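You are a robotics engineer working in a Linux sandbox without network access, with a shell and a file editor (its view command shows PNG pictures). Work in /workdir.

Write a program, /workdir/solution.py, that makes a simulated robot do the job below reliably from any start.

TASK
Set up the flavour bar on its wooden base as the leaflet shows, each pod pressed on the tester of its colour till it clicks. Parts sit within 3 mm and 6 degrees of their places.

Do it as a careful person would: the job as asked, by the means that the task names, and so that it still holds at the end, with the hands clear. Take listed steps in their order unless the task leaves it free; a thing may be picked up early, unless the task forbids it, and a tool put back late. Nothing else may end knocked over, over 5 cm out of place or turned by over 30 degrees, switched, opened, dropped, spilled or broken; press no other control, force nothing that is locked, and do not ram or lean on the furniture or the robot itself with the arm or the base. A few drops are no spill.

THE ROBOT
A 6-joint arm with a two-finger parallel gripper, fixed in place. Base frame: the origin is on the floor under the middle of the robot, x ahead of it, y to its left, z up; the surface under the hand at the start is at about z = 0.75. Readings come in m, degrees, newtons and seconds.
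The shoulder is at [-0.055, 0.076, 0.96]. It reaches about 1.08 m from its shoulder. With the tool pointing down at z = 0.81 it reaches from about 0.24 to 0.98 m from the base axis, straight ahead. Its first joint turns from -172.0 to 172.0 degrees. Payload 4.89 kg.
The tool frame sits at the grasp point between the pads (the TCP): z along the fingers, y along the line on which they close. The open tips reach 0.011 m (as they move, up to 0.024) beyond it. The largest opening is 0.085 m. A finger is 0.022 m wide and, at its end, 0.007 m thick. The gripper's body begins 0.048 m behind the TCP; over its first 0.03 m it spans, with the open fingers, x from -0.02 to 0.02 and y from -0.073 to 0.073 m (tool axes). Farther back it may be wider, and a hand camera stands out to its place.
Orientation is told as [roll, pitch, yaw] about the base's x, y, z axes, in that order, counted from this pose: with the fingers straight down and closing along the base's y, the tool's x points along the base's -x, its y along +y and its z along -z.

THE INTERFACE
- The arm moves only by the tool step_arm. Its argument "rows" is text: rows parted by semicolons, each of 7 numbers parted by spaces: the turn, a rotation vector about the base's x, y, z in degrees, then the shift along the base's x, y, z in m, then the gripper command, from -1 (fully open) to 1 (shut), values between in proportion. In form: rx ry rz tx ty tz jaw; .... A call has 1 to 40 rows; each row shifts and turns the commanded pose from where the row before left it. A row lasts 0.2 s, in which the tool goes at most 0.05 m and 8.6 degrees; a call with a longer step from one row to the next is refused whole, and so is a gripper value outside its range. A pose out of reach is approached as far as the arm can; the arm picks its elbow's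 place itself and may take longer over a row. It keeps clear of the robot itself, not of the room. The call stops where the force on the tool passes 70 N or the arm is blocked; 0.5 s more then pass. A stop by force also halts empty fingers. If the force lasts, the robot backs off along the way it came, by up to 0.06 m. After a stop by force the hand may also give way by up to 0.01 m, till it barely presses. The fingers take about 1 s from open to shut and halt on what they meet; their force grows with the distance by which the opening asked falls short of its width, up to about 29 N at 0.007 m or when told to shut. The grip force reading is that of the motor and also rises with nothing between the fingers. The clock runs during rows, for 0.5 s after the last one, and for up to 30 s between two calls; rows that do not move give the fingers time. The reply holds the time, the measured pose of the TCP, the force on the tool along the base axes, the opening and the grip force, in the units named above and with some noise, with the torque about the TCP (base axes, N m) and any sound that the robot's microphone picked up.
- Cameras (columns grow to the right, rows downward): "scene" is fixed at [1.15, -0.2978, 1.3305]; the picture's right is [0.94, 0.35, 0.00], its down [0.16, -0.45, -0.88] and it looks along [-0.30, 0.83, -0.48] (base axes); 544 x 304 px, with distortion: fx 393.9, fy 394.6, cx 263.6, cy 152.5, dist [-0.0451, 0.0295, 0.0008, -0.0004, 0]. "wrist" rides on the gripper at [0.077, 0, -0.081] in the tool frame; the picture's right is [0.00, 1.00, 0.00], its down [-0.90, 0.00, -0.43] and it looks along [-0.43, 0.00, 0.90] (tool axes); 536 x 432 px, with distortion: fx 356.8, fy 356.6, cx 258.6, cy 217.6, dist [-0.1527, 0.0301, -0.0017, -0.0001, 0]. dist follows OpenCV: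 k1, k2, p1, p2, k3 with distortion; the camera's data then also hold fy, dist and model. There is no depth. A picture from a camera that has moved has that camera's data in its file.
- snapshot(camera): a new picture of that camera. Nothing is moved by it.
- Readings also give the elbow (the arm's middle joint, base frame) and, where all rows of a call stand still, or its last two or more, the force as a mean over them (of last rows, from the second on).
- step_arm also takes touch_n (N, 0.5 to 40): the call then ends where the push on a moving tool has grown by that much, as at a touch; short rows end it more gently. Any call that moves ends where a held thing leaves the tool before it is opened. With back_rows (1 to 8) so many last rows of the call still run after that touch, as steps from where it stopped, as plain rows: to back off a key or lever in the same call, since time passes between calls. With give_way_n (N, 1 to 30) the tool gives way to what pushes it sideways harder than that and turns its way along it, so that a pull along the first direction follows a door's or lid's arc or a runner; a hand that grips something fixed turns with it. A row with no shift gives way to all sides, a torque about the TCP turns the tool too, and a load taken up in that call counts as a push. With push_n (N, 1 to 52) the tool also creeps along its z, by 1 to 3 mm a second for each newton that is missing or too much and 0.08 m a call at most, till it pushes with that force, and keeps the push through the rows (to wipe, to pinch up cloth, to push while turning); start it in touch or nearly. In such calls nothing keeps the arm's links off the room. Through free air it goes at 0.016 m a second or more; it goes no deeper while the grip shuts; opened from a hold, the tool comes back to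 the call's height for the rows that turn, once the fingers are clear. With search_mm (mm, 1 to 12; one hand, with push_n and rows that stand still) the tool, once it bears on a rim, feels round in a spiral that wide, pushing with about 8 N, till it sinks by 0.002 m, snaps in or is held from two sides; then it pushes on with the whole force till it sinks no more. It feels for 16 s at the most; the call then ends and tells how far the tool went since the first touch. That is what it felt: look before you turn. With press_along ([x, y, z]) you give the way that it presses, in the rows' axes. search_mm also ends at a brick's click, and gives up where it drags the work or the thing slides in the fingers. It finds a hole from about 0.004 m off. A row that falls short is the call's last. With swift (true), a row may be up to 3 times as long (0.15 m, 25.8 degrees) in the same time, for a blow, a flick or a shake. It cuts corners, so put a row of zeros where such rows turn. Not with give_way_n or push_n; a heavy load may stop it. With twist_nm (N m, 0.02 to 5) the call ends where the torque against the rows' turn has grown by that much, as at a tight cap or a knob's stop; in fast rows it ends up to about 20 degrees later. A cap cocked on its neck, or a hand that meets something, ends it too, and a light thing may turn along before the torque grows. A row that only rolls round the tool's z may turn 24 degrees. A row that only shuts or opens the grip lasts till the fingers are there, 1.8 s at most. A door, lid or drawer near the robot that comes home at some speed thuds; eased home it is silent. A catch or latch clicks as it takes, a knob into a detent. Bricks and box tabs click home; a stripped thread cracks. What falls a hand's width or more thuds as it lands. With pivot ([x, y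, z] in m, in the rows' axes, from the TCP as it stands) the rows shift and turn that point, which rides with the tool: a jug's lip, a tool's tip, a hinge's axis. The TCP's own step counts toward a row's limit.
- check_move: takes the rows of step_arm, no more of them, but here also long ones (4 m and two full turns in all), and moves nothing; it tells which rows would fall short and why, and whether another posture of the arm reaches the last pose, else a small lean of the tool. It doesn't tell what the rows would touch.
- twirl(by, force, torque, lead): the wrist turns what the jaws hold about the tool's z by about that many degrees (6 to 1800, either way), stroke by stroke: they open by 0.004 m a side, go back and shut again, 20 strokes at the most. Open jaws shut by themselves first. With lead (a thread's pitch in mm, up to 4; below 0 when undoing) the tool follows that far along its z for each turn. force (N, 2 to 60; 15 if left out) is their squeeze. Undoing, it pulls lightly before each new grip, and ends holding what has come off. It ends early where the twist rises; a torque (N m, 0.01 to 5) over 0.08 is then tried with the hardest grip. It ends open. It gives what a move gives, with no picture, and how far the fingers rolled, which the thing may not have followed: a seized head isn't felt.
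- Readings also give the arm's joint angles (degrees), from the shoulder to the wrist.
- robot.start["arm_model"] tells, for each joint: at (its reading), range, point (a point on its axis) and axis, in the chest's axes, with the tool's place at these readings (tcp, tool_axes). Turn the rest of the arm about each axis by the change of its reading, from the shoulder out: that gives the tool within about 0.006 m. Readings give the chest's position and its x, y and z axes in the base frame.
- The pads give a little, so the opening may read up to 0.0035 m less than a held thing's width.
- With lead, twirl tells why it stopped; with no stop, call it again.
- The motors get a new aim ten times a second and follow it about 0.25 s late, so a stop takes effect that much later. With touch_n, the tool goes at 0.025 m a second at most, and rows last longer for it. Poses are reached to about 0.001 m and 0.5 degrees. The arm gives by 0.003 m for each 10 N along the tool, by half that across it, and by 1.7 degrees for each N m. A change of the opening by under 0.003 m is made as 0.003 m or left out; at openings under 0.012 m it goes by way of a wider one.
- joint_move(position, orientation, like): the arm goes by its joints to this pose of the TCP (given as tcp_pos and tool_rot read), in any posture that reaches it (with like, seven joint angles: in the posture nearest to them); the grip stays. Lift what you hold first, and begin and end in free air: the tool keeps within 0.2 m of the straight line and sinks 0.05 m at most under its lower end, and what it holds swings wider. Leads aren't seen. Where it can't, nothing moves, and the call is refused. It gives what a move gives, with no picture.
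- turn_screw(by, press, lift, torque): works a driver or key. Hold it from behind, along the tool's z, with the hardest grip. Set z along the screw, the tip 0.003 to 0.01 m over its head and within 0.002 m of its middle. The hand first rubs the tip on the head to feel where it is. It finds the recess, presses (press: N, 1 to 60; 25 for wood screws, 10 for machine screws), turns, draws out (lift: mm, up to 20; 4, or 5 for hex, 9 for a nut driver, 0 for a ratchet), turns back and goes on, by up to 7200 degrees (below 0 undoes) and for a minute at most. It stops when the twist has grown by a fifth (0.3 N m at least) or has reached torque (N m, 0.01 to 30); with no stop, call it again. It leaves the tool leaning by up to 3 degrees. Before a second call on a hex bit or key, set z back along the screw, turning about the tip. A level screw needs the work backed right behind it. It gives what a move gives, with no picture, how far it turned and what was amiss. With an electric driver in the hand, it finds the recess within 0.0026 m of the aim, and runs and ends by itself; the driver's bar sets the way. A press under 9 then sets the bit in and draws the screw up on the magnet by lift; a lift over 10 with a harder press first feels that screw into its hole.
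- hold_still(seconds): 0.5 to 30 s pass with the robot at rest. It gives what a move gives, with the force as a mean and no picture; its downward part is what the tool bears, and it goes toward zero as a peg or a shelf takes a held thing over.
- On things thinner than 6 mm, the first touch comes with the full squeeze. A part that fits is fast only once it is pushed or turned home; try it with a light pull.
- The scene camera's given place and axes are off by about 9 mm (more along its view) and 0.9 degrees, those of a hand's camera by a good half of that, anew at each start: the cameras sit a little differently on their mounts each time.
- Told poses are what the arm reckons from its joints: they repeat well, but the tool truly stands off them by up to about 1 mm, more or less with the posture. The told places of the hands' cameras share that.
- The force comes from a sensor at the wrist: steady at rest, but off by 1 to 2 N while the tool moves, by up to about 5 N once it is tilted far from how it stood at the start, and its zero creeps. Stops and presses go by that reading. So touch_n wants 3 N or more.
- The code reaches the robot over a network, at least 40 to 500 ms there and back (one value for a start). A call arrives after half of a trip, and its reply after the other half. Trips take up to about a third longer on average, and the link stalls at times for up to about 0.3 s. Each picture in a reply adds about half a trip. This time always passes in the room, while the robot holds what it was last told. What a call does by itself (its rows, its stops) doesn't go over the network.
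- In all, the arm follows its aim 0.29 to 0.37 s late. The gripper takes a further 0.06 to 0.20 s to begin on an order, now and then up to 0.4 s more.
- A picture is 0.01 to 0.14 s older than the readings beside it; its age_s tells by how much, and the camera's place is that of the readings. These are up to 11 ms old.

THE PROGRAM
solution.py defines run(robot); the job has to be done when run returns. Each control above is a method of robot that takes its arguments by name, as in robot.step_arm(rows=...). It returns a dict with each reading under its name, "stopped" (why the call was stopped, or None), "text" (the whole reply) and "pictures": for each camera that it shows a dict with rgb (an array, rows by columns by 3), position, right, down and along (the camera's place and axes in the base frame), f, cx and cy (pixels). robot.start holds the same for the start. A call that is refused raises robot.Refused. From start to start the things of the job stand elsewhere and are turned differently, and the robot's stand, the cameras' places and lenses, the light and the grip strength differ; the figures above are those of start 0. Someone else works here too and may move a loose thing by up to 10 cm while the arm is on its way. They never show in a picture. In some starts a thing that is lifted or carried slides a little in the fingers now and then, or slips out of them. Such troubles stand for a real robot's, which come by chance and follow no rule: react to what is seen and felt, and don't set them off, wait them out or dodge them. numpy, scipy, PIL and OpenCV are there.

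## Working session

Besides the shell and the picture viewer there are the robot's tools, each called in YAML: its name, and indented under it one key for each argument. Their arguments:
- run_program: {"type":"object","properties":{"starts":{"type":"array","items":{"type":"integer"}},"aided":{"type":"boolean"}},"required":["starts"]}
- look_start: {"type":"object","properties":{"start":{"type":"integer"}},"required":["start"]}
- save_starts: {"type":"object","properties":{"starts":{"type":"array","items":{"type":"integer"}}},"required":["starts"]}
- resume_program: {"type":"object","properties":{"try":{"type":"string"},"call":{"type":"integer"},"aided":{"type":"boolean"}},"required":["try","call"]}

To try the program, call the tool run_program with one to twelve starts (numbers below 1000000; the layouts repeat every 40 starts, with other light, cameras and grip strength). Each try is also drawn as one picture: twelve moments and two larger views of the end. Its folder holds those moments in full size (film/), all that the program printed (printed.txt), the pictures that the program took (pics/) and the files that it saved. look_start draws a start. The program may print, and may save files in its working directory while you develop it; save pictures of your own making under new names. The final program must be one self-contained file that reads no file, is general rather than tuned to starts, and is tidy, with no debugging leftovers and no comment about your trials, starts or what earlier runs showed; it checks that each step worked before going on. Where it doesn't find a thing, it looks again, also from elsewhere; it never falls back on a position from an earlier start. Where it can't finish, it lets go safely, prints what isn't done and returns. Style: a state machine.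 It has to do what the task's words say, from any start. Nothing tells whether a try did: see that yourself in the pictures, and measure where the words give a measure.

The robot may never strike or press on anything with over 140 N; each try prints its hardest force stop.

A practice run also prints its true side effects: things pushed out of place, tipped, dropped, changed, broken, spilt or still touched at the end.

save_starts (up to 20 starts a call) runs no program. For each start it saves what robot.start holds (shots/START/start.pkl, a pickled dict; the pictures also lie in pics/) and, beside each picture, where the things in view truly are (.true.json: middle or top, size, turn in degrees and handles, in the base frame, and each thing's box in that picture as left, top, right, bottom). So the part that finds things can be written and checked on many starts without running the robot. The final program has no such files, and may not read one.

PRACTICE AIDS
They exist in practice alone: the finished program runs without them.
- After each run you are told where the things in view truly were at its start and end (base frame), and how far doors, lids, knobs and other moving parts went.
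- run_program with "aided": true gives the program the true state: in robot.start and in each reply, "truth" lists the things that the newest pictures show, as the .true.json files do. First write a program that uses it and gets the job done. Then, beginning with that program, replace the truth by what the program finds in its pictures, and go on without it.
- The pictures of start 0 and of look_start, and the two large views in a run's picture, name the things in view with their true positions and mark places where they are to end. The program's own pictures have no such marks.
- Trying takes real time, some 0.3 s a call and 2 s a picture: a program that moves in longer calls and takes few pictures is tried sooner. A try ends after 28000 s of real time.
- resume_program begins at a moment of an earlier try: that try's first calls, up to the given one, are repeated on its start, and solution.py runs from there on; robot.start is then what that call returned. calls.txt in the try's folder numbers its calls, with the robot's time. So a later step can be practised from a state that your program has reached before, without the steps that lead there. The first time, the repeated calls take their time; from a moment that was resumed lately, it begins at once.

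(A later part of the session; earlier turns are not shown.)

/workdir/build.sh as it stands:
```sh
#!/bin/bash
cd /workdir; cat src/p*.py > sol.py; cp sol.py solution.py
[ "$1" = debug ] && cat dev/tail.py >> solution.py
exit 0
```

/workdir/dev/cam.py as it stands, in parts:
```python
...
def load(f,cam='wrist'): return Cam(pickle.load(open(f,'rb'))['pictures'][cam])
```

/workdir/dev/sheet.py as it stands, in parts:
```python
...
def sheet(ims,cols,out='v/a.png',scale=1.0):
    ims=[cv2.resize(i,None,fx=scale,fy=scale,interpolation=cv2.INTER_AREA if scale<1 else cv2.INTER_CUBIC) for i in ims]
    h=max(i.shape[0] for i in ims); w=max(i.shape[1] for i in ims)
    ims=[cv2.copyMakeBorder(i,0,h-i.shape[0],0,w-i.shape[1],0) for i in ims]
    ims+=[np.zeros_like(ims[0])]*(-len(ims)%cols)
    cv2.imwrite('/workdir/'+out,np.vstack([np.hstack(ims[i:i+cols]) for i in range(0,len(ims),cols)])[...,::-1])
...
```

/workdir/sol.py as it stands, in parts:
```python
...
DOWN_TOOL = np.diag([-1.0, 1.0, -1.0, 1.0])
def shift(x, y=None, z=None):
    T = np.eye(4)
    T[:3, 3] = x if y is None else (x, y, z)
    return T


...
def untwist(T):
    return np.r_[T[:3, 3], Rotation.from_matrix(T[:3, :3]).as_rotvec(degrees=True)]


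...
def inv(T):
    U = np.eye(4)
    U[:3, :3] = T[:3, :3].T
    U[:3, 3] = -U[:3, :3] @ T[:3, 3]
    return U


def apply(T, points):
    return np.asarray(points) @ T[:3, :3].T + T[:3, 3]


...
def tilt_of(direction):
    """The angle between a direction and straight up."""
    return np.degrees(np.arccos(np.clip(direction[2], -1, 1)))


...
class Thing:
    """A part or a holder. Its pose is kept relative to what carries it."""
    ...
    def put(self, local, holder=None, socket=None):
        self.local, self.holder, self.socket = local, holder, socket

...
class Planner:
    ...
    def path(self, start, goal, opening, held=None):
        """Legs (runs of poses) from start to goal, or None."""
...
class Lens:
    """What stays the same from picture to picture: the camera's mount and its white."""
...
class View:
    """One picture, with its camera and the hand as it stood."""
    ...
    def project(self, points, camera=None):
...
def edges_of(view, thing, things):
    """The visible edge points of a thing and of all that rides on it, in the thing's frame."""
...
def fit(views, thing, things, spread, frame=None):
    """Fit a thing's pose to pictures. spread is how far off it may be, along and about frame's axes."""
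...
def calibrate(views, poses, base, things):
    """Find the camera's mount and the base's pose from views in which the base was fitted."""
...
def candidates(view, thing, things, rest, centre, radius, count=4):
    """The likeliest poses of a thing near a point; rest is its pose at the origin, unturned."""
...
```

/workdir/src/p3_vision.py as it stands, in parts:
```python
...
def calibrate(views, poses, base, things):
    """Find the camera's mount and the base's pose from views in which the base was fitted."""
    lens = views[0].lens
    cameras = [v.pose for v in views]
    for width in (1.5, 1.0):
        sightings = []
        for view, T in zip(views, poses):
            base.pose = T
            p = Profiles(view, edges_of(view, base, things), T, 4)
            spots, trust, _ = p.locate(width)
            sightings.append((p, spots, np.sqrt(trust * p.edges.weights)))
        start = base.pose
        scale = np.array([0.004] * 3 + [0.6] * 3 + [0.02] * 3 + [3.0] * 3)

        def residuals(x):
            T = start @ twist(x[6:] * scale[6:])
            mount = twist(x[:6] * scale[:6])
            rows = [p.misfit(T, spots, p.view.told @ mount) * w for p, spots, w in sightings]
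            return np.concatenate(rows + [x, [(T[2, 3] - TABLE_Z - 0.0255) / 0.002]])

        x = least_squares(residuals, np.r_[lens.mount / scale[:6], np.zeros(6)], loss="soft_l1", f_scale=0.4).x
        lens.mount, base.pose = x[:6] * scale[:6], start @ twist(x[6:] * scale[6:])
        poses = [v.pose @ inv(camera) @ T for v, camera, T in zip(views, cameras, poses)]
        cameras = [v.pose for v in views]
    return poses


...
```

```bash
cd /workdir && cat dev/collect.py dev/tail.py dev/sheet.py dev/common.py dev/plantest.py dev/cam.py; ls runs runs/008_start8; ls shots/0 shots/0/pics
```

```text
def run(robot):
    arm=Arm(robot); lens=Lens(); T={}
    for x in robot.start['truth']: T[x['name']]=x
    P=lambda n,z=None:shift(*T[n]['centre'][:2],T[n]['centre'][2] if z is None else z)@turn('z',T[n]['yaw'])
    base=Thing('base');base.put(P('flavour bar base',0.776))
    A=Thing('tester rack');A.put(P('cherry tester',0.771)@shift(-0.023,-0.03,0)); B=Thing('plate rack');B.put(P('header board',0.771)@shift(0,-0.058,0))
    things=[base,A,B]
    for h in (A,B):
        for sk in h.sockets:
            p=Thing(sk.kind,'cherry'); p.put(p.seat(sk),h,sk); things.append(p)
    pl=Planner(Kinematics(robot.start),things)
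    def go(G):
        legs=pl.path(arm.aim,G,arm.opening)
        if legs is None: print('nopath'); return
        arm.travel(legs); arm.snapshot(lens)
    go(shift(0.5,0.34,1.15)@turn('z',35)@DOWN_TOOL)
    for yaws,pitches in (((-110,-80),(20,10,0,-10)),((-30,),(-25,)),((30,0),(25,15,5,-5)),((110,80),(-15,0,10))):
        go(next(pl.views(base.pose[:3,3],0.25,arm.opening,None,yaws,pitches)))
    go(next(pl.views(B.pose[:3,3]+UP*0.02,0.28,arm.opening)))
    go(next(pl.views(A.pose[:3,3],0.28,arm.opening)))
    for f in FLAVOURS:
        if f+' pod' in T and T[f+' pod']['tilt']>30: go(next(pl.views(np.array(T[f+' pod']['centre']),0.17,arm.opening)))


# ---- development wrapper
import pickle as _pickle, traceback as _tb
class _Rec:
    def __init__(s,r): s.r=r; s.start=r.start; s.Refused=r.Refused; s.log=[('start',{},r.start)]; s.truth=r.start.get('truth')
    def __getattr__(s,n):
        def f(**kw):
            out=getattr(s.r,n)(**kw); s.log.append((n,kw,out))
            if out.get('heard') or (out.get('stopped') and 'as much as' not in out['stopped']): print('   [%d] heard=%s stopped=%s'%(len(s.log)-1,out.get('heard'),out.get('stopped')))
            return out
        return f
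_run=run
def run(robot):
    r=_Rec(robot)
    try: _run(r)
    except Exception: _tb.print_exc(file=__import__('sys').stdout); print('CRASH')
    finally: _pickle.dump(r.log,open('rec.pkl','wb'))
import sys,pickle,cv2,numpy as np
def sheet(ims,cols,out='v/a.png',scale=1.0):
    ims=[cv2.resize(i,None,fx=scale,fy=scale,interpolation=cv2.INTER_AREA if scale<1 else cv2.INTER_CUBIC) for i in ims]
    h=max(i.shape[0] for i in ims); w=max(i.shape[1] for i in ims)
    ims=[cv2.copyMakeBorder(i,0,h-i.shape[0],0,w-i.shape[1],0) for i in ims]
    ims+=[np.zeros_like(ims[0])]*(-len(ims)%cols)
    cv2.imwrite('/workdir/'+out,np.vstack([np.hstack(ims[i:i+cols]) for i in range(0,len(ims),cols)])[...,::-1])
if __name__=='__main__':
    d=sys.argv[1]; cols=int(sys.argv[2]); ims=[]
    for n in sys.argv[3:]:
        im=list(pickle.load(open(f'{d}/{n}.pkl','rb'))['pictures'].values())[0]['rgb'].copy(); cv2.putText(im,n,(5,20),0,0.7,(255,255,0),2); ims.append(im)
    sheet(ims,cols)
import numpy as np, pickle
from scipy.spatial.transform import Rotation as Rot
R0=np.diag([-1.,1.,-1.])
def rz(d): return Rot.from_euler('z',d,degrees=True).as_matrix()
def ry(d): return Rot.from_euler('y',d,degrees=True).as_matrix()
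def rx(d): return Rot.from_euler('x',d,degrees=True).as_matrix()
def toolR(rpy): return Rot.from_euler('xyz',rpy,degrees=True).as_matrix()@R0
class Arm:
    def __init__(s,robot):
        s.r=robot; s.last=robot.start; s.jaw=-1.; s.n=0
    @property
    def p(s): return np.array(s.last['tcp_pos'],float)
    @property
    def R(s): return toolR(s.last['tool_rot'])
    def go(s,p=None,R=None,step=0.045,turn=8.,jaw=None,rest=1,**kw):
        R=s.R if R is None else R; p=s.p if p is None else p
        if jaw is not None: s.jaw=jaw
        d=np.array(p)-s.p; rv=Rot.from_matrix(R@s.R.T).as_rotvec(degrees=True)
        n=int(max(1,np.ceil(np.linalg.norm(d)/step),np.ceil(np.linalg.norm(rv)/turn)))
        rows=[list(rv/n)+list(d/n)+[s.jaw]]*n+[[0]*6+[s.jaw]]*rest
        while rows:
            s.last=s.r.step_arm(rows=';'.join(' '.join('%.6f'%v for v in r) for r in rows[:40]),**kw); rows=rows[40:]
            if s.last['stopped']: break
        if s.last['stopped']: print('STOP',s.last['stopped'])
        for k in s.last:
            if 'reach' in k: print(k,s.last[k])
        return s.last
    def grip(s,jaw):
        s.jaw=jaw; s.last=s.r.step_arm(rows='0 0 0 0 0 0 %f'%jaw); return s.last
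    def snap(s,name,cam='wrist'):
        r=dict(s.r.snapshot(camera=cam)); r['arm']={k:v for k,v in s.last.items() if k not in('pictures',)}
        pickle.dump(r,open(name+'.pkl','wb'))
        return r
CAM_P=np.array([0.077,0,-0.081]); CAM_A=np.array([-0.43,0,0.903])
def view_pose(target,dist,yaw,pitch):
    """pitch: tool pitch; 25.5 makes the camera look straight down"""
    R=rz(yaw)@ry(pitch)@R0
    c=np.array(target)-R@CAM_A*dist
    return c-R@CAM_P,R
import sys;sys.path.insert(0,'/workdir')
from sol import *
import json,pickle,time
def world(s):
    t=json.load(open(f'/workdir/shots/{s}/pics/000_scene.true.json'))['things']; T={x['name']:x for x in t}
    P=lambda n,z=None:shift(*T[n]['centre'][:2],T[n]['centre'][2] if z is None else z)@turn('z',T[n]['yaw'])
    base=Thing('base');base.put(P('flavour bar base',0.776))
    A=Thing('tester rack');A.put(P('cherry tester',0.771)@shift(-0.023,-0.03,0)); B=Thing('plate rack');B.put(P('header board',0.771)@shift(0,-0.058,0))
    things=[base,A,B];jobs=[]
    def add(kind,fl,h,k,goal):
        p=Thing(kind,fl); sk=[x for x in h.sockets if x.kind==kind][k]; p.put(p.seat(sk),h,sk); things.append(p); jobs.append((p,)+goal); return p
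    bs=lambda kind,k:(base,[x for x in base.sockets if x.kind==kind][k])
    for k,f in enumerate(FLAVOURS): add('plate',f,B,'mctv'.index(f[0]),bs('plate',k))
    ts=[add('tester',f,A,'vtcm'.index(f[0]),bs('tester',k)) for k,f in enumerate(FLAVOURS)]
    for f,te in zip(FLAVOURS,ts):
        n=f+' pod'
        if n not in T: continue
        if T[n]['tilt']==0: add('pod',f,A,int(round(apply(inv(A.pose),T[n]['centre'])[0]/0.046+1.5)),(te,te.sockets[0]))
        else:
            p=Thing('pod',f);p.put(P(n)@turn('x',T[n]['tilt']));things.append(p);jobs.append((p,te,te.sockets[0]))
    for k in (0,1): add('post',None,B,k,bs('post',k))
    add('header',None,B,0,bs('header',0))
    return things,jobs
if __name__=='__main__':
  for s in map(int,sys.argv[1:]):
    things,jobs=world(s); kin=Kinematics(pickle.load(open(f'/workdir/shots/{s}/start.pkl','rb'))); pl=Planner(kin,things); out=[];t0=time.time()
    for p,h,sk in jobs:
        G=h.pose@p.seat(sk); goals=[(G,sk.depth,0),(G@turn('z',180),sk.depth,0 if p.kind in('pod','post') else 3)]
        r=pl.plan(p,goals); tag=''
        if r is None and p.socket is None:
            r2=pl.plan(p,[(shift(0.45,0.4,0.7565)@turn('z',a)@turn('x',90),0,0) for a in (135,)]); tag='R'+('' if r2 else '!!')
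            out.append(p.name[0]+p.kind+':'+tag+('' if not r2 else '%d'%(r2.grasp.width*1e3)))
        elif r is None: out.append(p.name+':FAIL')
        else:
            T=leaning(p,r.grasp.lean); tool=T@r.grasp.local; ob=pl.obstacles([p]); d=p.socket.depth if p.socket else 0
            g1=pl.handling(p,T,r.grasp,r.opening,d,ob); g2=pl.handling(p,r.goal[0],r.grasp,r.opening,sk.depth,ob)
            hand=Thing('hand');a=shift(T[:3,2]*(d+HOVER) if d else UP*0.03)@tool;hand.put(a);p.put(inv(r.grasp.local),hand)
            path=pl.path(a,shift(G[:3,2]*(sk.depth+HOVER))@r.goal[0]@r.grasp.local,r.grasp.width,p)
            tl=tilt_of(-tool[:3,2])
            if tl>1.5 or min(g1[0],g2[0])<0.004 or path is None or r.goal[2]: out.append('%s%s:t%d/%d l%d g%d/%d s%d/%d%s%s'%(p.name[0],p.kind,tl,tilt_of(-(r.goal[0]@r.grasp.local)[:3,2]),abs(r.grasp.lean).max(),g1[0]*1e3,g2[0]*1e3,g1[1]*1e3,g2[1]*1e3,' flip' if r.goal[2] else '',' NOPATH' if path is None else ''))
        p.put(p.seat(sk),h,sk)
    print(s,'%.0fs'%(time.time()-t0),' | '.join(out),flush=True)
import numpy as np, cv2, json, pickle
class Cam:
    def __init__(s,d):
        s.p=np.array(d['position'],float); s.R=np.array([d['right'],d['down'],d['along']],float)
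        u,_,vt=np.linalg.svd(s.R); s.R=u@vt
        s.K=np.array([[d['f'],0,d['cx']],[0,d['fy'],d['cy']],[0,0,1.]]); s.d=np.array(d['dist'],float); s.rgb=d.get('rgb')
    def proj(s,P):
        P=np.asarray(P,float); q=(P-s.p)@s.R.T; x=q[...,0]/q[...,2]; y=q[...,1]/q[...,2]
        r2=x*x+y*y; k1,k2,p1,p2,k3=s.d; f=1+r2*(k1+r2*(k2+r2*k3))
        return np.stack([s.K[0,0]*(x*f+2*p1*x*y+p2*(r2+2*x*x))+s.K[0,2], s.K[1,1]*(y*f+p1*(r2+2*y*y)+2*p2*x*y)+s.K[1,2]],-1)
    def ray(s,uv):
        n=cv2.undistortPointsIter(np.asarray(uv,float).reshape(-1,1,2),s.K,s.d,None,None,(3,30,1e-9)).reshape(-1,2)
        r=np.c_[n,np.ones(len(n))]@s.R; return r/np.linalg.norm(r,axis=1)[:,None]
    def onz(s,uv,z):
        r=s.ray(uv); return s.p+r*((z-s.p[2])/r[:,2])[:,None]
    def rect(s,o,ax,ay,w,h,res):
        gx,gy=np.meshgrid((np.arange(int(w/res))+.5)*res-w/2,(np.arange(int(h/res))+.5)*res-h/2)
        uv=s.proj(np.array(o)+gx[...,None]*np.array(ax)+gy[...,None]*np.array(ay)).astype(np.float32)
        return cv2.remap(s.rgb,uv[...,0],uv[...,1],cv2.INTER_CUBIC)
def tri(cams,uvs):
    A=np.zeros((3,3));b=np.zeros(3)
    for c,uv in zip(cams,uvs):
        r=c.ray(uv)[0];M=np.eye(3)-np.outer(r,r);A+=M;b+=M@c.p
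    return np.linalg.solve(A,b)
def load(f,cam='wrist'): return Cam(pickle.load(open(f,'rb'))['pictures'][cam])
runs:
002_start1
004_start0
005_start0
006_start0
007_start11
008_start10
008_start12
008_start21
008_start25
008_start27
008_start8

runs/008_start8:
calls.txt
film
film.png
pics
printed.txt
rec.pkl
solution.py
shots/0:
pics
start.pkl

shots/0/pics:
000_scene.json
000_scene.png
000_scene.true.json
000_wrist.json
000_wrist.png
000_wrist.true.json
```

View /workdir/start0/pics/000_scene.png

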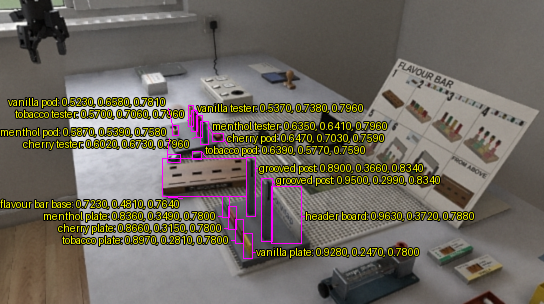

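```bash
cd /workdir && export OMP_NUM_THREADS=1 && cat > dev/show.py <<'EOF'
import sys,pickle;sys.path.insert(0,'/workdir/dev')
from sheet import sheet
import cv2
def snaps(d):
    log=pickle.load(open(d+'/rec.pkl','rb')); return [(i,r) for i,(n,k,r) in enumerate(log) if n=='snapshot']
if __name__=='__main__':
    # show.py cols scale dir:idx,idx ...
    cols=int(sys.argv[1]); sc=float(sys.argv[2]); ims=[]
    for a in sys.argv[3:]:
        d,ix=a.split(':'); S=snaps(d)
        for k in (range(len(S)) if ix=='all' else map(int,ix.split(','))):
            im=list(S[k][1]['pictures'].values())[0]['rgb'].copy(); cv2.putText(im,'%s #%d c%d'%(d.split('_')[-1],k,S[k][0]),(5,20),0,0.6,(255,255,0),2); ims.append(im)
    sheet(ims,cols,scale=sc)
EOF
python3 dev/show.py 3 1 runs/008_start8:0 runs/008_start10:0 runs/008_start12:0 runs/008_start21:0 runs/008_start25:0 runs/008_start27:0; python3 -c "
import pickle
l=pickle.load(open('runs/008_start8/rec.pkl','rb'))
print([(n) for n,k,r in l]); print(l[1][2].keys()); print(l[2][2]['truth'][:3]); print(l[2][2]['pictures']['wrist'].keys())"
```

```text
['start', 'step_arm', 'snapshot', 'step_arm', 'snapshot', 'step_arm', 'snapshot', 'step_arm', 'snapshot', 'step_arm', 'snapshot', 'step_arm', 'snapshot', 'step_arm', 'snapshot', 'step_arm', 'snapshot', 'step_arm', 'snapshot']
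dict_keys(['stopped', 'text', 'clock', 'tcp_pos', 'tool_rot', 'contact_force', 'ft_torque', 'gripper_width', 'gripper_force', 'joint angles', 'elbow', "joints allow a turn about the tool's z of", 'chest position', 'chest axes', 'truth', 'pictures'])
[{'name': 'flavour bar base', 'centre': [0.718, 0.558, 0.765], 'size': [0.23, 0.11, 0.024], 'yaw': -36.0, 'tilt': 0, 'foot_top_z': [0.753, 0.777]}, {'name': 'tobacco plate', 'centre': [0.857, 0.309, 0.78], 'size': [0.04, 0.004, 0.044], 'yaw': -50.0, 'tilt': 0, 'foot_top_z': [0.758, 0.802]}, {'name': 'tobacco tester', 'centre': [0.534, 0.741, 0.796], 'size': [0.024, 0.013, 0.078], 'yaw': -45.0, 'tilt': 0, 'foot_top_z': [0.757, 0.835]}]
dict_keys(['position', 'right', 'down', 'along', 'f', 'cx', 'cy', 'fy', 'dist', 'model', 'age_s', 'rgb'])
```

View /workdir/v/a.png

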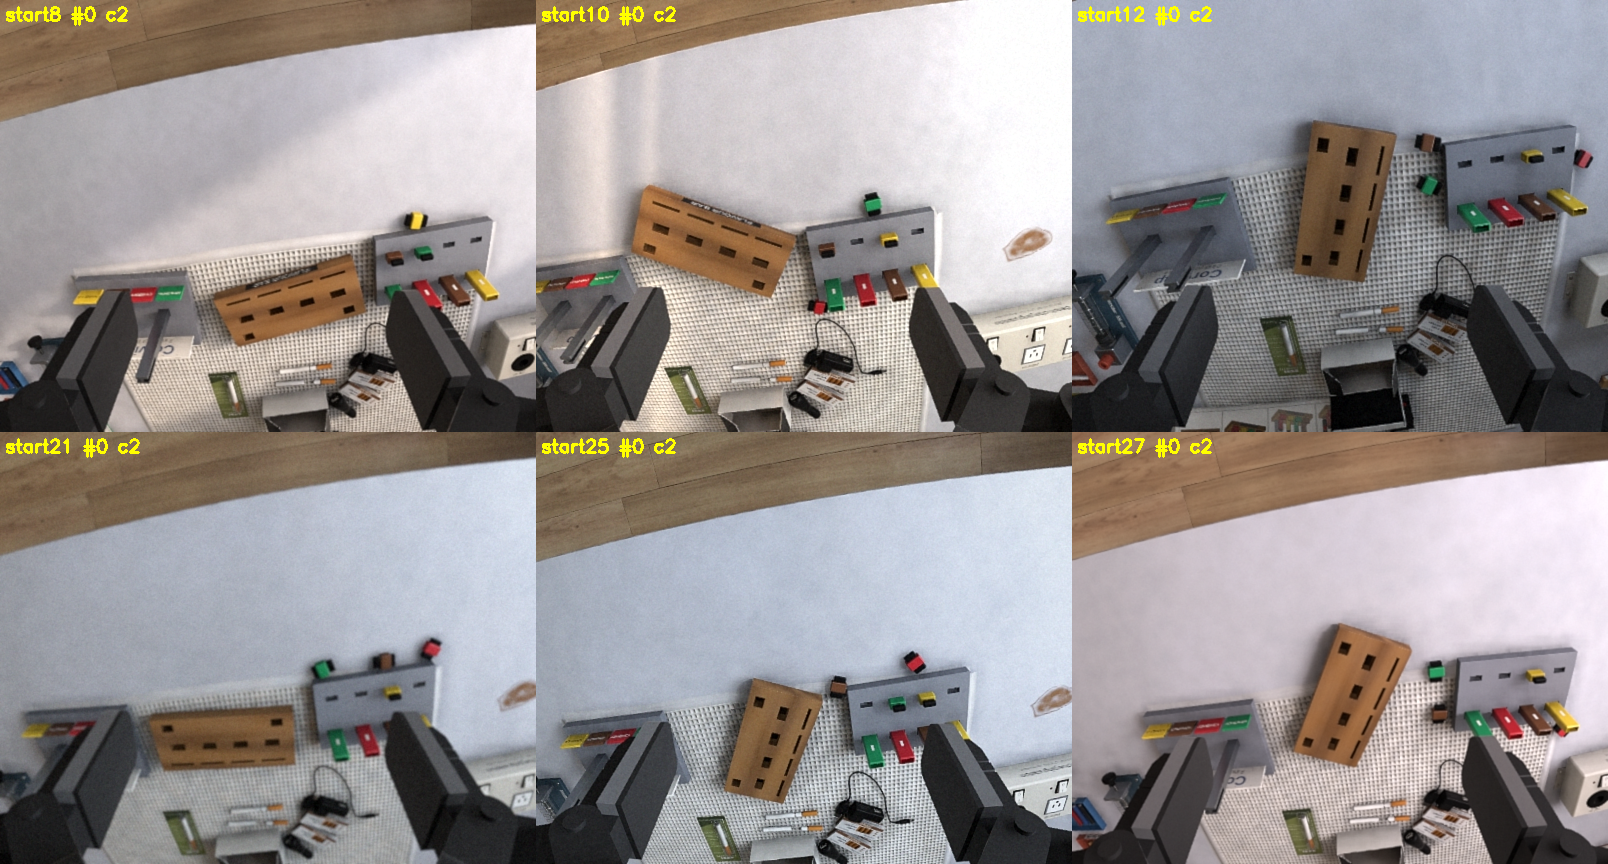

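```bash
cd /workdir && export OMP_NUM_THREADS=1 && ./build.sh debug && cat > dev/vt.py <<'EOF'
import sys,pickle,time;sys.path[:0]=['/workdir','/workdir/dev']
from sol import *
from sheet import sheet
def rpose(r):
    T = shift(np.array(r["tcp_pos"], float)); T[:3, :3] = Rotation.from_euler("xyz", r["tool_rot"], degrees=True).as_matrix(); return T @ DOWN_TOOL
def views_of(d,lens):
    log=pickle.load(open(d+'/rec.pkl','rb')); out=[]; last=None
    for n,k,r in log:
        if 'tcp_pos' in r: last=r
        if n=='snapshot':
            v=View(list(r['pictures'].values())[0],lens,rpose(last),last['gripper_width']); v.raw=list(r['pictures'].values())[0]['rgb']; v.truth={x['name']:x for x in r.get('truth',[])}; out.append(v)
    return out
def draw(v,things,which=None,crop=None,z=2,label=''):
    im=cv2.resize(v.raw,None,fx=z,fy=z,interpolation=cv2.INTER_CUBIC); pts=[]
    for t in (which or [t for t in things if t.holder is None and t.known]):
        e=edges_of(v,t,things)
        if e is None or not len(e.points): continue
        px=(v.project(apply(t.pose,e.points))+0.5)*z-0.5; pts.append(px)
        for p in px: cv2.circle(im,tuple(np.rint(p*16).astype(int)),10,(0,255,255),-1,cv2.LINE_AA,4)
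    if crop and pts:
        c=np.concatenate(pts); c=(c.min(0)+c.max(0))/2; im=cv2.getRectSubPix(im,crop,(float(int(c[0])),float(int(c[1]))))
    cv2.putText(im,label,(3,16),0,0.5,(255,255,0),1)
    return im
def desc(T): return '(%.4f %.4f %.4f) yaw %.1f tilt %.1f'%(*T[:3,3],np.degrees(np.arctan2(T[1,0],T[0,0])),tilt_of(T[:3,2]))
EOF
cat > dev/t1.py <<'EOF'
from vt import *
ims=[]
for s in (8,10,12,21,25,27):
    lens=Lens(); V=views_of(f'/workdir/runs/008_start{s}',lens); base=Thing('base'); things=[base]
    t0=time.time(); c=candidates(V[0],base,things,shift(0,0,0.776),(0.65,0.43),0.28); t1=time.time()
    tr=V[0].truth['flavour bar base']
    print(s,tr['centre'],tr['yaw'],['%.2f'%x[0] for x in c],desc(c[0][1]),'%.1fs'%(t1-t0))
    base.put(c[0][1]); poses=[]
    for v in V[:5]:
        t0=time.time(); f=fit([v],base,things,[.007,.007,.005,1,1,2.5]); base.pose=f.pose; poses.append(f.pose)
        print('   ',desc(f.pose),'%.2f %d %.1fs'%(f.score,f.count,time.time()-t0))
    t0=time.time(); P=calibrate(V[1:5],poses[1:],base,things); print('  cal',np.round(lens.mount*[1e3,1e3,1e3,1,1,1],2),desc(base.pose),'%.1fs'%(time.time()-t0),tr['foot_top_z'])
    for v in V[:5]:
        f=fit([v],base,things,[.002,.002,.002,.5,.5,1]); print('      ',np.round(untwist(inv(base.pose)@f.pose)*[1e3,1e3,1e3,1,1,1],2),'%.2f'%f.score)
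    ims.append(draw(V[1],things,crop=(640,520),label=str(s)))
sheet(ims,3,scale=0.85)
EOF
cd dev && python3 t1.py
```

```text
8 [0.718, 0.558, 0.765] -36.0 ['1.83', '1.30', '1.28', '1.23'] (0.7190 0.5560 0.7760) yaw -36.0 tilt 0.0 0.3s
    (0.7187 0.5564 0.7770) yaw -35.9 tilt 0.3 0.89 230 0.1s
    (0.7180 0.5578 0.7789) yaw -35.8 tilt 0.3 0.95 216 0.1s
    (0.7175 0.5588 0.7789) yaw -36.1 tilt 0.2 0.95 224 0.1s
    (0.7179 0.5589 0.7790) yaw -35.9 tilt 0.5 0.94 230 0.1s
    (0.7178 0.5584 0.7791) yaw -36.0 tilt 0.6 0.92 220 0.1s
  cal [-2.44 -2.43  1.23 -0.31  0.54  0.04] (0.7178 0.5586 0.7774) yaw -35.7 tilt 0.2 0.1s [0.753, 0.777]
       [-0.42  0.09  0.1   0.08  0.   -0.05] 0.89
       [-0.13 -0.05 -0.01 -0.03 -0.1  -0.01] 0.95
       [-0.02  0.14 -0.16  0.05 -0.03 -0.  ] 0.95
       [ 0.06  0.08 -0.17  0.03  0.07  0.04] 0.94
       [ 0.13 -0.06 -0.1  -0.02  0.01  0.04] 0.92
10 [0.72, 0.344, 0.764] -76.0 ['1.98', '1.34', '1.22', '1.20'] (0.7250 0.3460 0.7760) yaw -76.0 tilt 0.0 0.3s
    (0.7263 0.3465 0.7745) yaw -76.4 tilt 1.0 0.95 230 0.1s
    (0.7184 0.3421 0.7716) yaw -76.1 tilt 0.8 0.99 222 0.1s
    (0.7252 0.3425 0.7751) yaw -76.2 tilt 1.1 0.95 230 0.1s
    (0.7238 0.3465 0.7723) yaw -76.1 tilt 1.5 0.99 222 0.1s
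    (0.7186 0.3497 0.7744) yaw -76.2 tilt 1.3 0.89 223 0.1s
  cal [ 1.78 -0.38 -4.44  0.44  0.06  0.15] (0.7203 0.3450 0.7763) yaw -76.3 tilt 1.1 0.1s [0.75, 0.778]
       [ 0.21 -0.11 -0.37  0.06  0.01  0.  ] 0.95
       [-0.02 -0.05 -0.27  0.03  0.01  0.02] 1.00
       [ 0.04 -0.03 -0.   -0.01 -0.02 -0.03] 0.95
       [-0.09 -0.02  0.18  0.02  0.01  0.01] 0.99
       [ 0.21  0.1   0.07 -0.04 -0.1   0.01] 0.89
12 [0.598, 0.423, 0.764] -153.0 ['1.91', '1.29', '1.21', '1.21'] (0.5960 0.4270 0.7760) yaw -152.0 tilt 0.0 0.3s
    (0.5952 0.4256 0.7761) yaw -153.5 tilt 0.7 0.96 230 0.1s
    (0.6011 0.4248 0.7763) yaw -153.5 tilt 0.6 0.97 221 0.1s
    (0.5963 0.4274 0.7752) yaw -153.5 tilt 0.7 0.96 217 0.1s
    (0.5943 0.4250 0.7762) yaw -153.4 tilt 0.9 0.97 220 0.1s
    (0.5958 0.4199 0.7759) yaw -153.6 tilt 0.8 0.92 230 0.1s
  cal [-4.67  1.32  1.11  0.26  0.21 -0.05] (0.5975 0.4236 0.7751) yaw -153.4 tilt 0.7 0.1s [0.75, 0.778]
       [ 1.12  0.03 -0.63 -0.   -0.03 -0.06] 0.95
       [-0.01  0.06  0.17 -0.05  0.12 -0.02] 0.97
       [-0.   -0.12 -0.37 -0.   -0.12  0.01] 0.96
       [-0.25  0.18  0.13  0.06 -0.03 -0.  ] 0.97
       [ 0.24 -0.04  0.1   0.    0.06 -0.02] 0.92
21 [0.789, 0.469, 0.765] 130.0 ['1.82', '1.22', '1.19', '1.14'] (0.7880 0.4720 0.7760) yaw 128.0 tilt 0.0 0.3s
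    (0.7875 0.4713 0.7768) yaw 129.4 tilt 0.2 0.92 230 0.0s
    (0.7900 0.4713 0.7772) yaw 129.8 tilt 0.6 0.90 216 0.1s
    (0.7878 0.4709 0.7761) yaw 130.0 tilt 0.4 0.94 225 0.1s
    (0.7871 0.4688 0.7767) yaw 130.0 tilt 0.5 0.93 230 0.1s
    (0.7882 0.4674 0.7765) yaw 130.0 tilt 0.3 0.87 212 0.1s
  cal [-0.02  1.86  0.48  0.09 -0.33 -0.02] (0.7890 0.4694 0.7771) yaw 129.8 tilt 0.2 0.1s [0.753, 0.777]
       [-0.85 -0.31  0.38 -0.02  0.06 -0.17] 0.91
       [ 0.21  0.04 -0.16 -0.09  0.12  0.  ] 0.90
       [ 0.03 -0.06 -0.08  0.01  0.01 -0.01] 0.94
       [-0.05 -0.04  0.02 -0.03 -0.05  0.02] 0.93
       [-0.17  0.06  0.03  0.06  0.02 -0.  ] 0.87
25 [0.781, 0.483, 0.765] -161.0 ['1.89', '1.34', '1.31', '1.27'] (0.7880 0.4930 0.7760) yaw -160.0 tilt 0.0 0.2s
    (0.7874 0.4904 0.7802) yaw -161.2 tilt 1.0 0.97 230 0.0s
    (0.7844 0.4793 0.7744) yaw -161.3 tilt 0.8 0.97 221 0.1s
    (0.7849 0.4862 0.7789) yaw -160.9 tilt 1.2 0.96 216 0.1s
    (0.7809 0.4884 0.7768) yaw -161.2 tilt 0.9 0.95 223 0.1s
    (0.7766 0.4858 0.7771) yaw -161.1 tilt 0.8 0.89 230 0.1s
  cal [-2.72  0.85 -1.62  1.1   0.07 -1.09] (0.7812 0.4831 0.7764) yaw -160.2 tilt 0.5 0.1s [0.753, 0.777]
       [ 0.84 -3.44 -0.32 -0.13 -0.11  0.02] 0.98
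       [ 0.45 -0.01 -0.4  -0.23  0.28 -0.03] 0.96
       [ 0.31 -0.16  0.69 -0.06 -0.15  0.01] 0.96
       [-0.17  0.09  0.17 -0.13 -0.05 -0.01] 0.95
       [ 0.2   0.18 -0.27 -0.06  0.07  0.03] 0.89
27 [0.673, 0.491, 0.764] -164.0 ['1.96', '1.28', '1.27', '1.26'] (0.6770 0.4960 0.7760) yaw -164.0 tilt 0.0 0.3s
    (0.6752 0.4953 0.7793) yaw -163.8 tilt 0.9 0.93 230 0.1s
    (0.6764 0.4859 0.7786) yaw -163.7 tilt 0.9 0.98 222 0.1s
    (0.6750 0.4937 0.7815) yaw -163.7 tilt 0.8 0.98 212 0.1s
    (0.6729 0.4969 0.7791) yaw -163.8 tilt 0.8 0.98 222 0.1s
    (0.6684 0.4911 0.7815) yaw -163.7 tilt 0.7 0.89 227 0.1s
  cal [-2.4  -5.84  1.76  0.05  0.01  0.12] (0.6726 0.4910 0.7762) yaw -163.8 tilt 0.8 0.1s [0.75, 0.777]
       [ 0.49  0.71 -0.7  -0.02  0.04 -0.04] 0.93
       [0.05 0.08 0.07 0.07 0.11 0.03] 0.98
       [-0.18 -0.12 -0.46  0.09  0.05  0.01] 0.97
       [-0.03  0.16  0.04 -0.03 -0.03 -0.04] 0.98
       [-0.01 -0.05  0.12  0.05 -0.04  0.03] 0.89
```

```bash
cd /workdir && export OMP_NUM_THREADS=1 && python3 - <<'EOF'
import re
s=open('src/p3_vision.py').read()
s=s.replace('''        x = least_squares(residuals, np.r_[lens.mount / scale[:6], np.zeros(6)], loss="soft_l1", f_scale=0.4).x
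''','''        x = least_squares(residuals, np.r_[lens.mount / scale[:6], np.zeros(6)]).x
        x = least_squares(residuals, x, loss="soft_l1", f_scale=0.4).x
''')
open('src/p3_vision.py','w').write(s)
EOF
./build.sh debug; cd dev; python3 t1.py | grep -A5 cal; python3 - <<'EOF'
import pickle
l=pickle.load(open('/workdir/runs/008_start25/rec.pkl','rb'))
for n,k,r in l:
    if n=='snapshot': p=r['pictures']['wrist']; print(p['position'],p['age_s'])
    else: print(r['clock'],r['tcp_pos'],r['tool_rot'],r['stopped'] if 'stopped' in r else '',r['joint angles'])
EOF
```

```text
  cal [-2.44 -2.43  1.23 -0.31  0.54  0.04] (0.7178 0.5586 0.7774) yaw -35.7 tilt 0.2 0.1s [0.753, 0.777]
       [-0.42  0.09  0.1   0.08  0.   -0.05] 0.89
       [-0.13 -0.05 -0.01 -0.03 -0.1  -0.01] 0.95
       [-0.02  0.14 -0.16  0.05 -0.03 -0.  ] 0.95
       [ 0.06  0.08 -0.17  0.03  0.07  0.04] 0.94
       [ 0.13 -0.06 -0.1  -0.02  0.01  0.04] 0.92
--
  cal [ 1.78 -0.38 -4.44  0.44  0.06  0.15] (0.7203 0.3450 0.7763) yaw -76.3 tilt 1.1 0.1s [0.75, 0.778]
       [ 0.21 -0.11 -0.37  0.06  0.01  0.  ] 0.95
       [-0.02 -0.05 -0.27  0.03  0.01  0.02] 1.00
       [ 0.04 -0.03 -0.   -0.01 -0.02 -0.03] 0.95
       [-0.09 -0.02  0.18  0.02  0.01  0.01] 0.99
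       [ 0.21  0.1   0.07 -0.04 -0.1   0.01] 0.89
--
  cal [-4.67  1.32  1.11  0.26  0.21 -0.05] (0.5975 0.4236 0.7751) yaw -153.4 tilt 0.7 0.1s [0.75, 0.778]
       [ 1.12  0.03 -0.63 -0.   -0.03 -0.06] 0.95
       [-0.01  0.06  0.17 -0.05  0.12 -0.02] 0.97
       [-0.   -0.12 -0.37 -0.   -0.12  0.01] 0.96
       [-0.25  0.18  0.13  0.06 -0.03 -0.  ] 0.97
       [ 0.24 -0.04  0.1   0.    0.06 -0.02] 0.92
--
  cal [-0.02  1.86  0.48  0.09 -0.33 -0.02] (0.7890 0.4694 0.7771) yaw 129.8 tilt 0.2 0.1s [0.753, 0.777]
       [-0.84 -0.31  0.37 -0.02  0.06 -0.17] 0.91
       [ 0.21  0.04 -0.16 -0.09  0.12  0.  ] 0.90
       [ 0.03 -0.06 -0.08  0.01  0.01 -0.01] 0.94
       [-0.05 -0.04  0.02 -0.03 -0.05  0.02] 0.93
       [-0.17  0.06  0.03  0.06  0.02 -0.  ] 0.87
--
  cal [-2.72  0.85 -1.62  1.1   0.07 -1.09] (0.7812 0.4831 0.7764) yaw -160.2 tilt 0.5 0.1s [0.753, 0.777]
       [ 0.84 -3.44 -0.32 -0.13 -0.11  0.02] 0.98
       [ 0.45 -0.01 -0.4  -0.23  0.28 -0.03] 0.96
       [ 0.31 -0.16  0.69 -0.06 -0.15  0.01] 0.96
       [-0.17  0.09  0.17 -0.13 -0.05 -0.01] 0.95
       [ 0.2   0.18 -0.27 -0.06  0.07  0.03] 0.89
--
  cal [-2.4  -5.84  1.76  0.05  0.01  0.12] (0.6726 0.4910 0.7762) yaw -163.8 tilt 0.8 0.1s [0.75, 0.777]
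       [ 0.49  0.71 -0.7  -0.02  0.04 -0.04] 0.93
       [0.05 0.08 0.07 0.07 0.11 0.03] 0.98
       [-0.18 -0.12 -0.46  0.09  0.05  0.01] 0.97
       [-0.03  0.16  0.04 -0.03 -0.03 -0.04] 0.98
       [-0.01 -0.05  0.12  0.05 -0.04  0.03] 0.89
0.0 [0.315, 0.333, 1.0064] [-0.1, -0.1, -0.2] None [34.0, -9.8, 0.0, 119.2, 109.5, 90.2, 34.2]
2.2 [0.4997, 0.3398, 1.1494] [0.2, 0.0, 34.9] None [23.7, 6.4, 0.0, 82.3, 88.6, 89.8, -11.2]
[0.4362 0.2958 1.2312] 0.042
7.2 [0.7905, 0.4353, 0.9238] [0.0, 20.0, -78.3] None [16.0, 51.3, 0.0, 50.0, 102.9, 70.0, 94.6]
[0.781  0.4789 1.0266] 0.034
11.9 [0.7106, 0.4818, 0.915] [0.1, -25.1, 1.7] None [30.5, 40.7, 0.0, 77.6, 140.7, 101.7, 26.4]
[0.6062 0.4784 0.9563] 0.024
15.7 [0.7727, 0.4673, 0.9297] [0.1, -5.1, 61.6] None [23.3, 52.1, 0.0, 46.4, 102.4, 86.8, -38.3]
[0.7327 0.3936 1.0042] 0.041
18.9 [0.7975, 0.4421, 0.9245] [-0.1, -14.7, 111.8] None [17.8, 55.7, 0.0, 40.0, 94.7, 75.3, -94.1]
[0.832  0.3537 0.9841] 0.043
23.4 [0.9038, 0.2755, 0.9701] [-0.1, -10.0, 16.9] None [9.1, 54.2, 0.0, 38.3, 102.4, 88.7, -7.7]
[0.8175 0.2496 1.037 ] 0.016
27.6 [0.5904, 0.6238, 0.9556] [-0.2, -0.1, 46.4] None [40.2, 48.4, 0.0, 48.2, 96.7, 90.1, -6.2]
[0.5371 0.5678 1.0373] 0.021
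30.2 [0.6451, 0.5216, 0.8391] [0.1, 0.1, 39.0] None [31.9, 48.1, 0.0, 66.4, 114.4, 89.9, -7.1]
[0.5852 0.4735 0.921 ] 0.044
32.7 [0.5416, 0.5955, 0.8363] [-0.2, -0.1, 47.8] None [41.0, 45.8, 0.0, 71.2, 117.1, 90.2, -6.8]
[0.4895 0.5386 0.9178] 0.03
```

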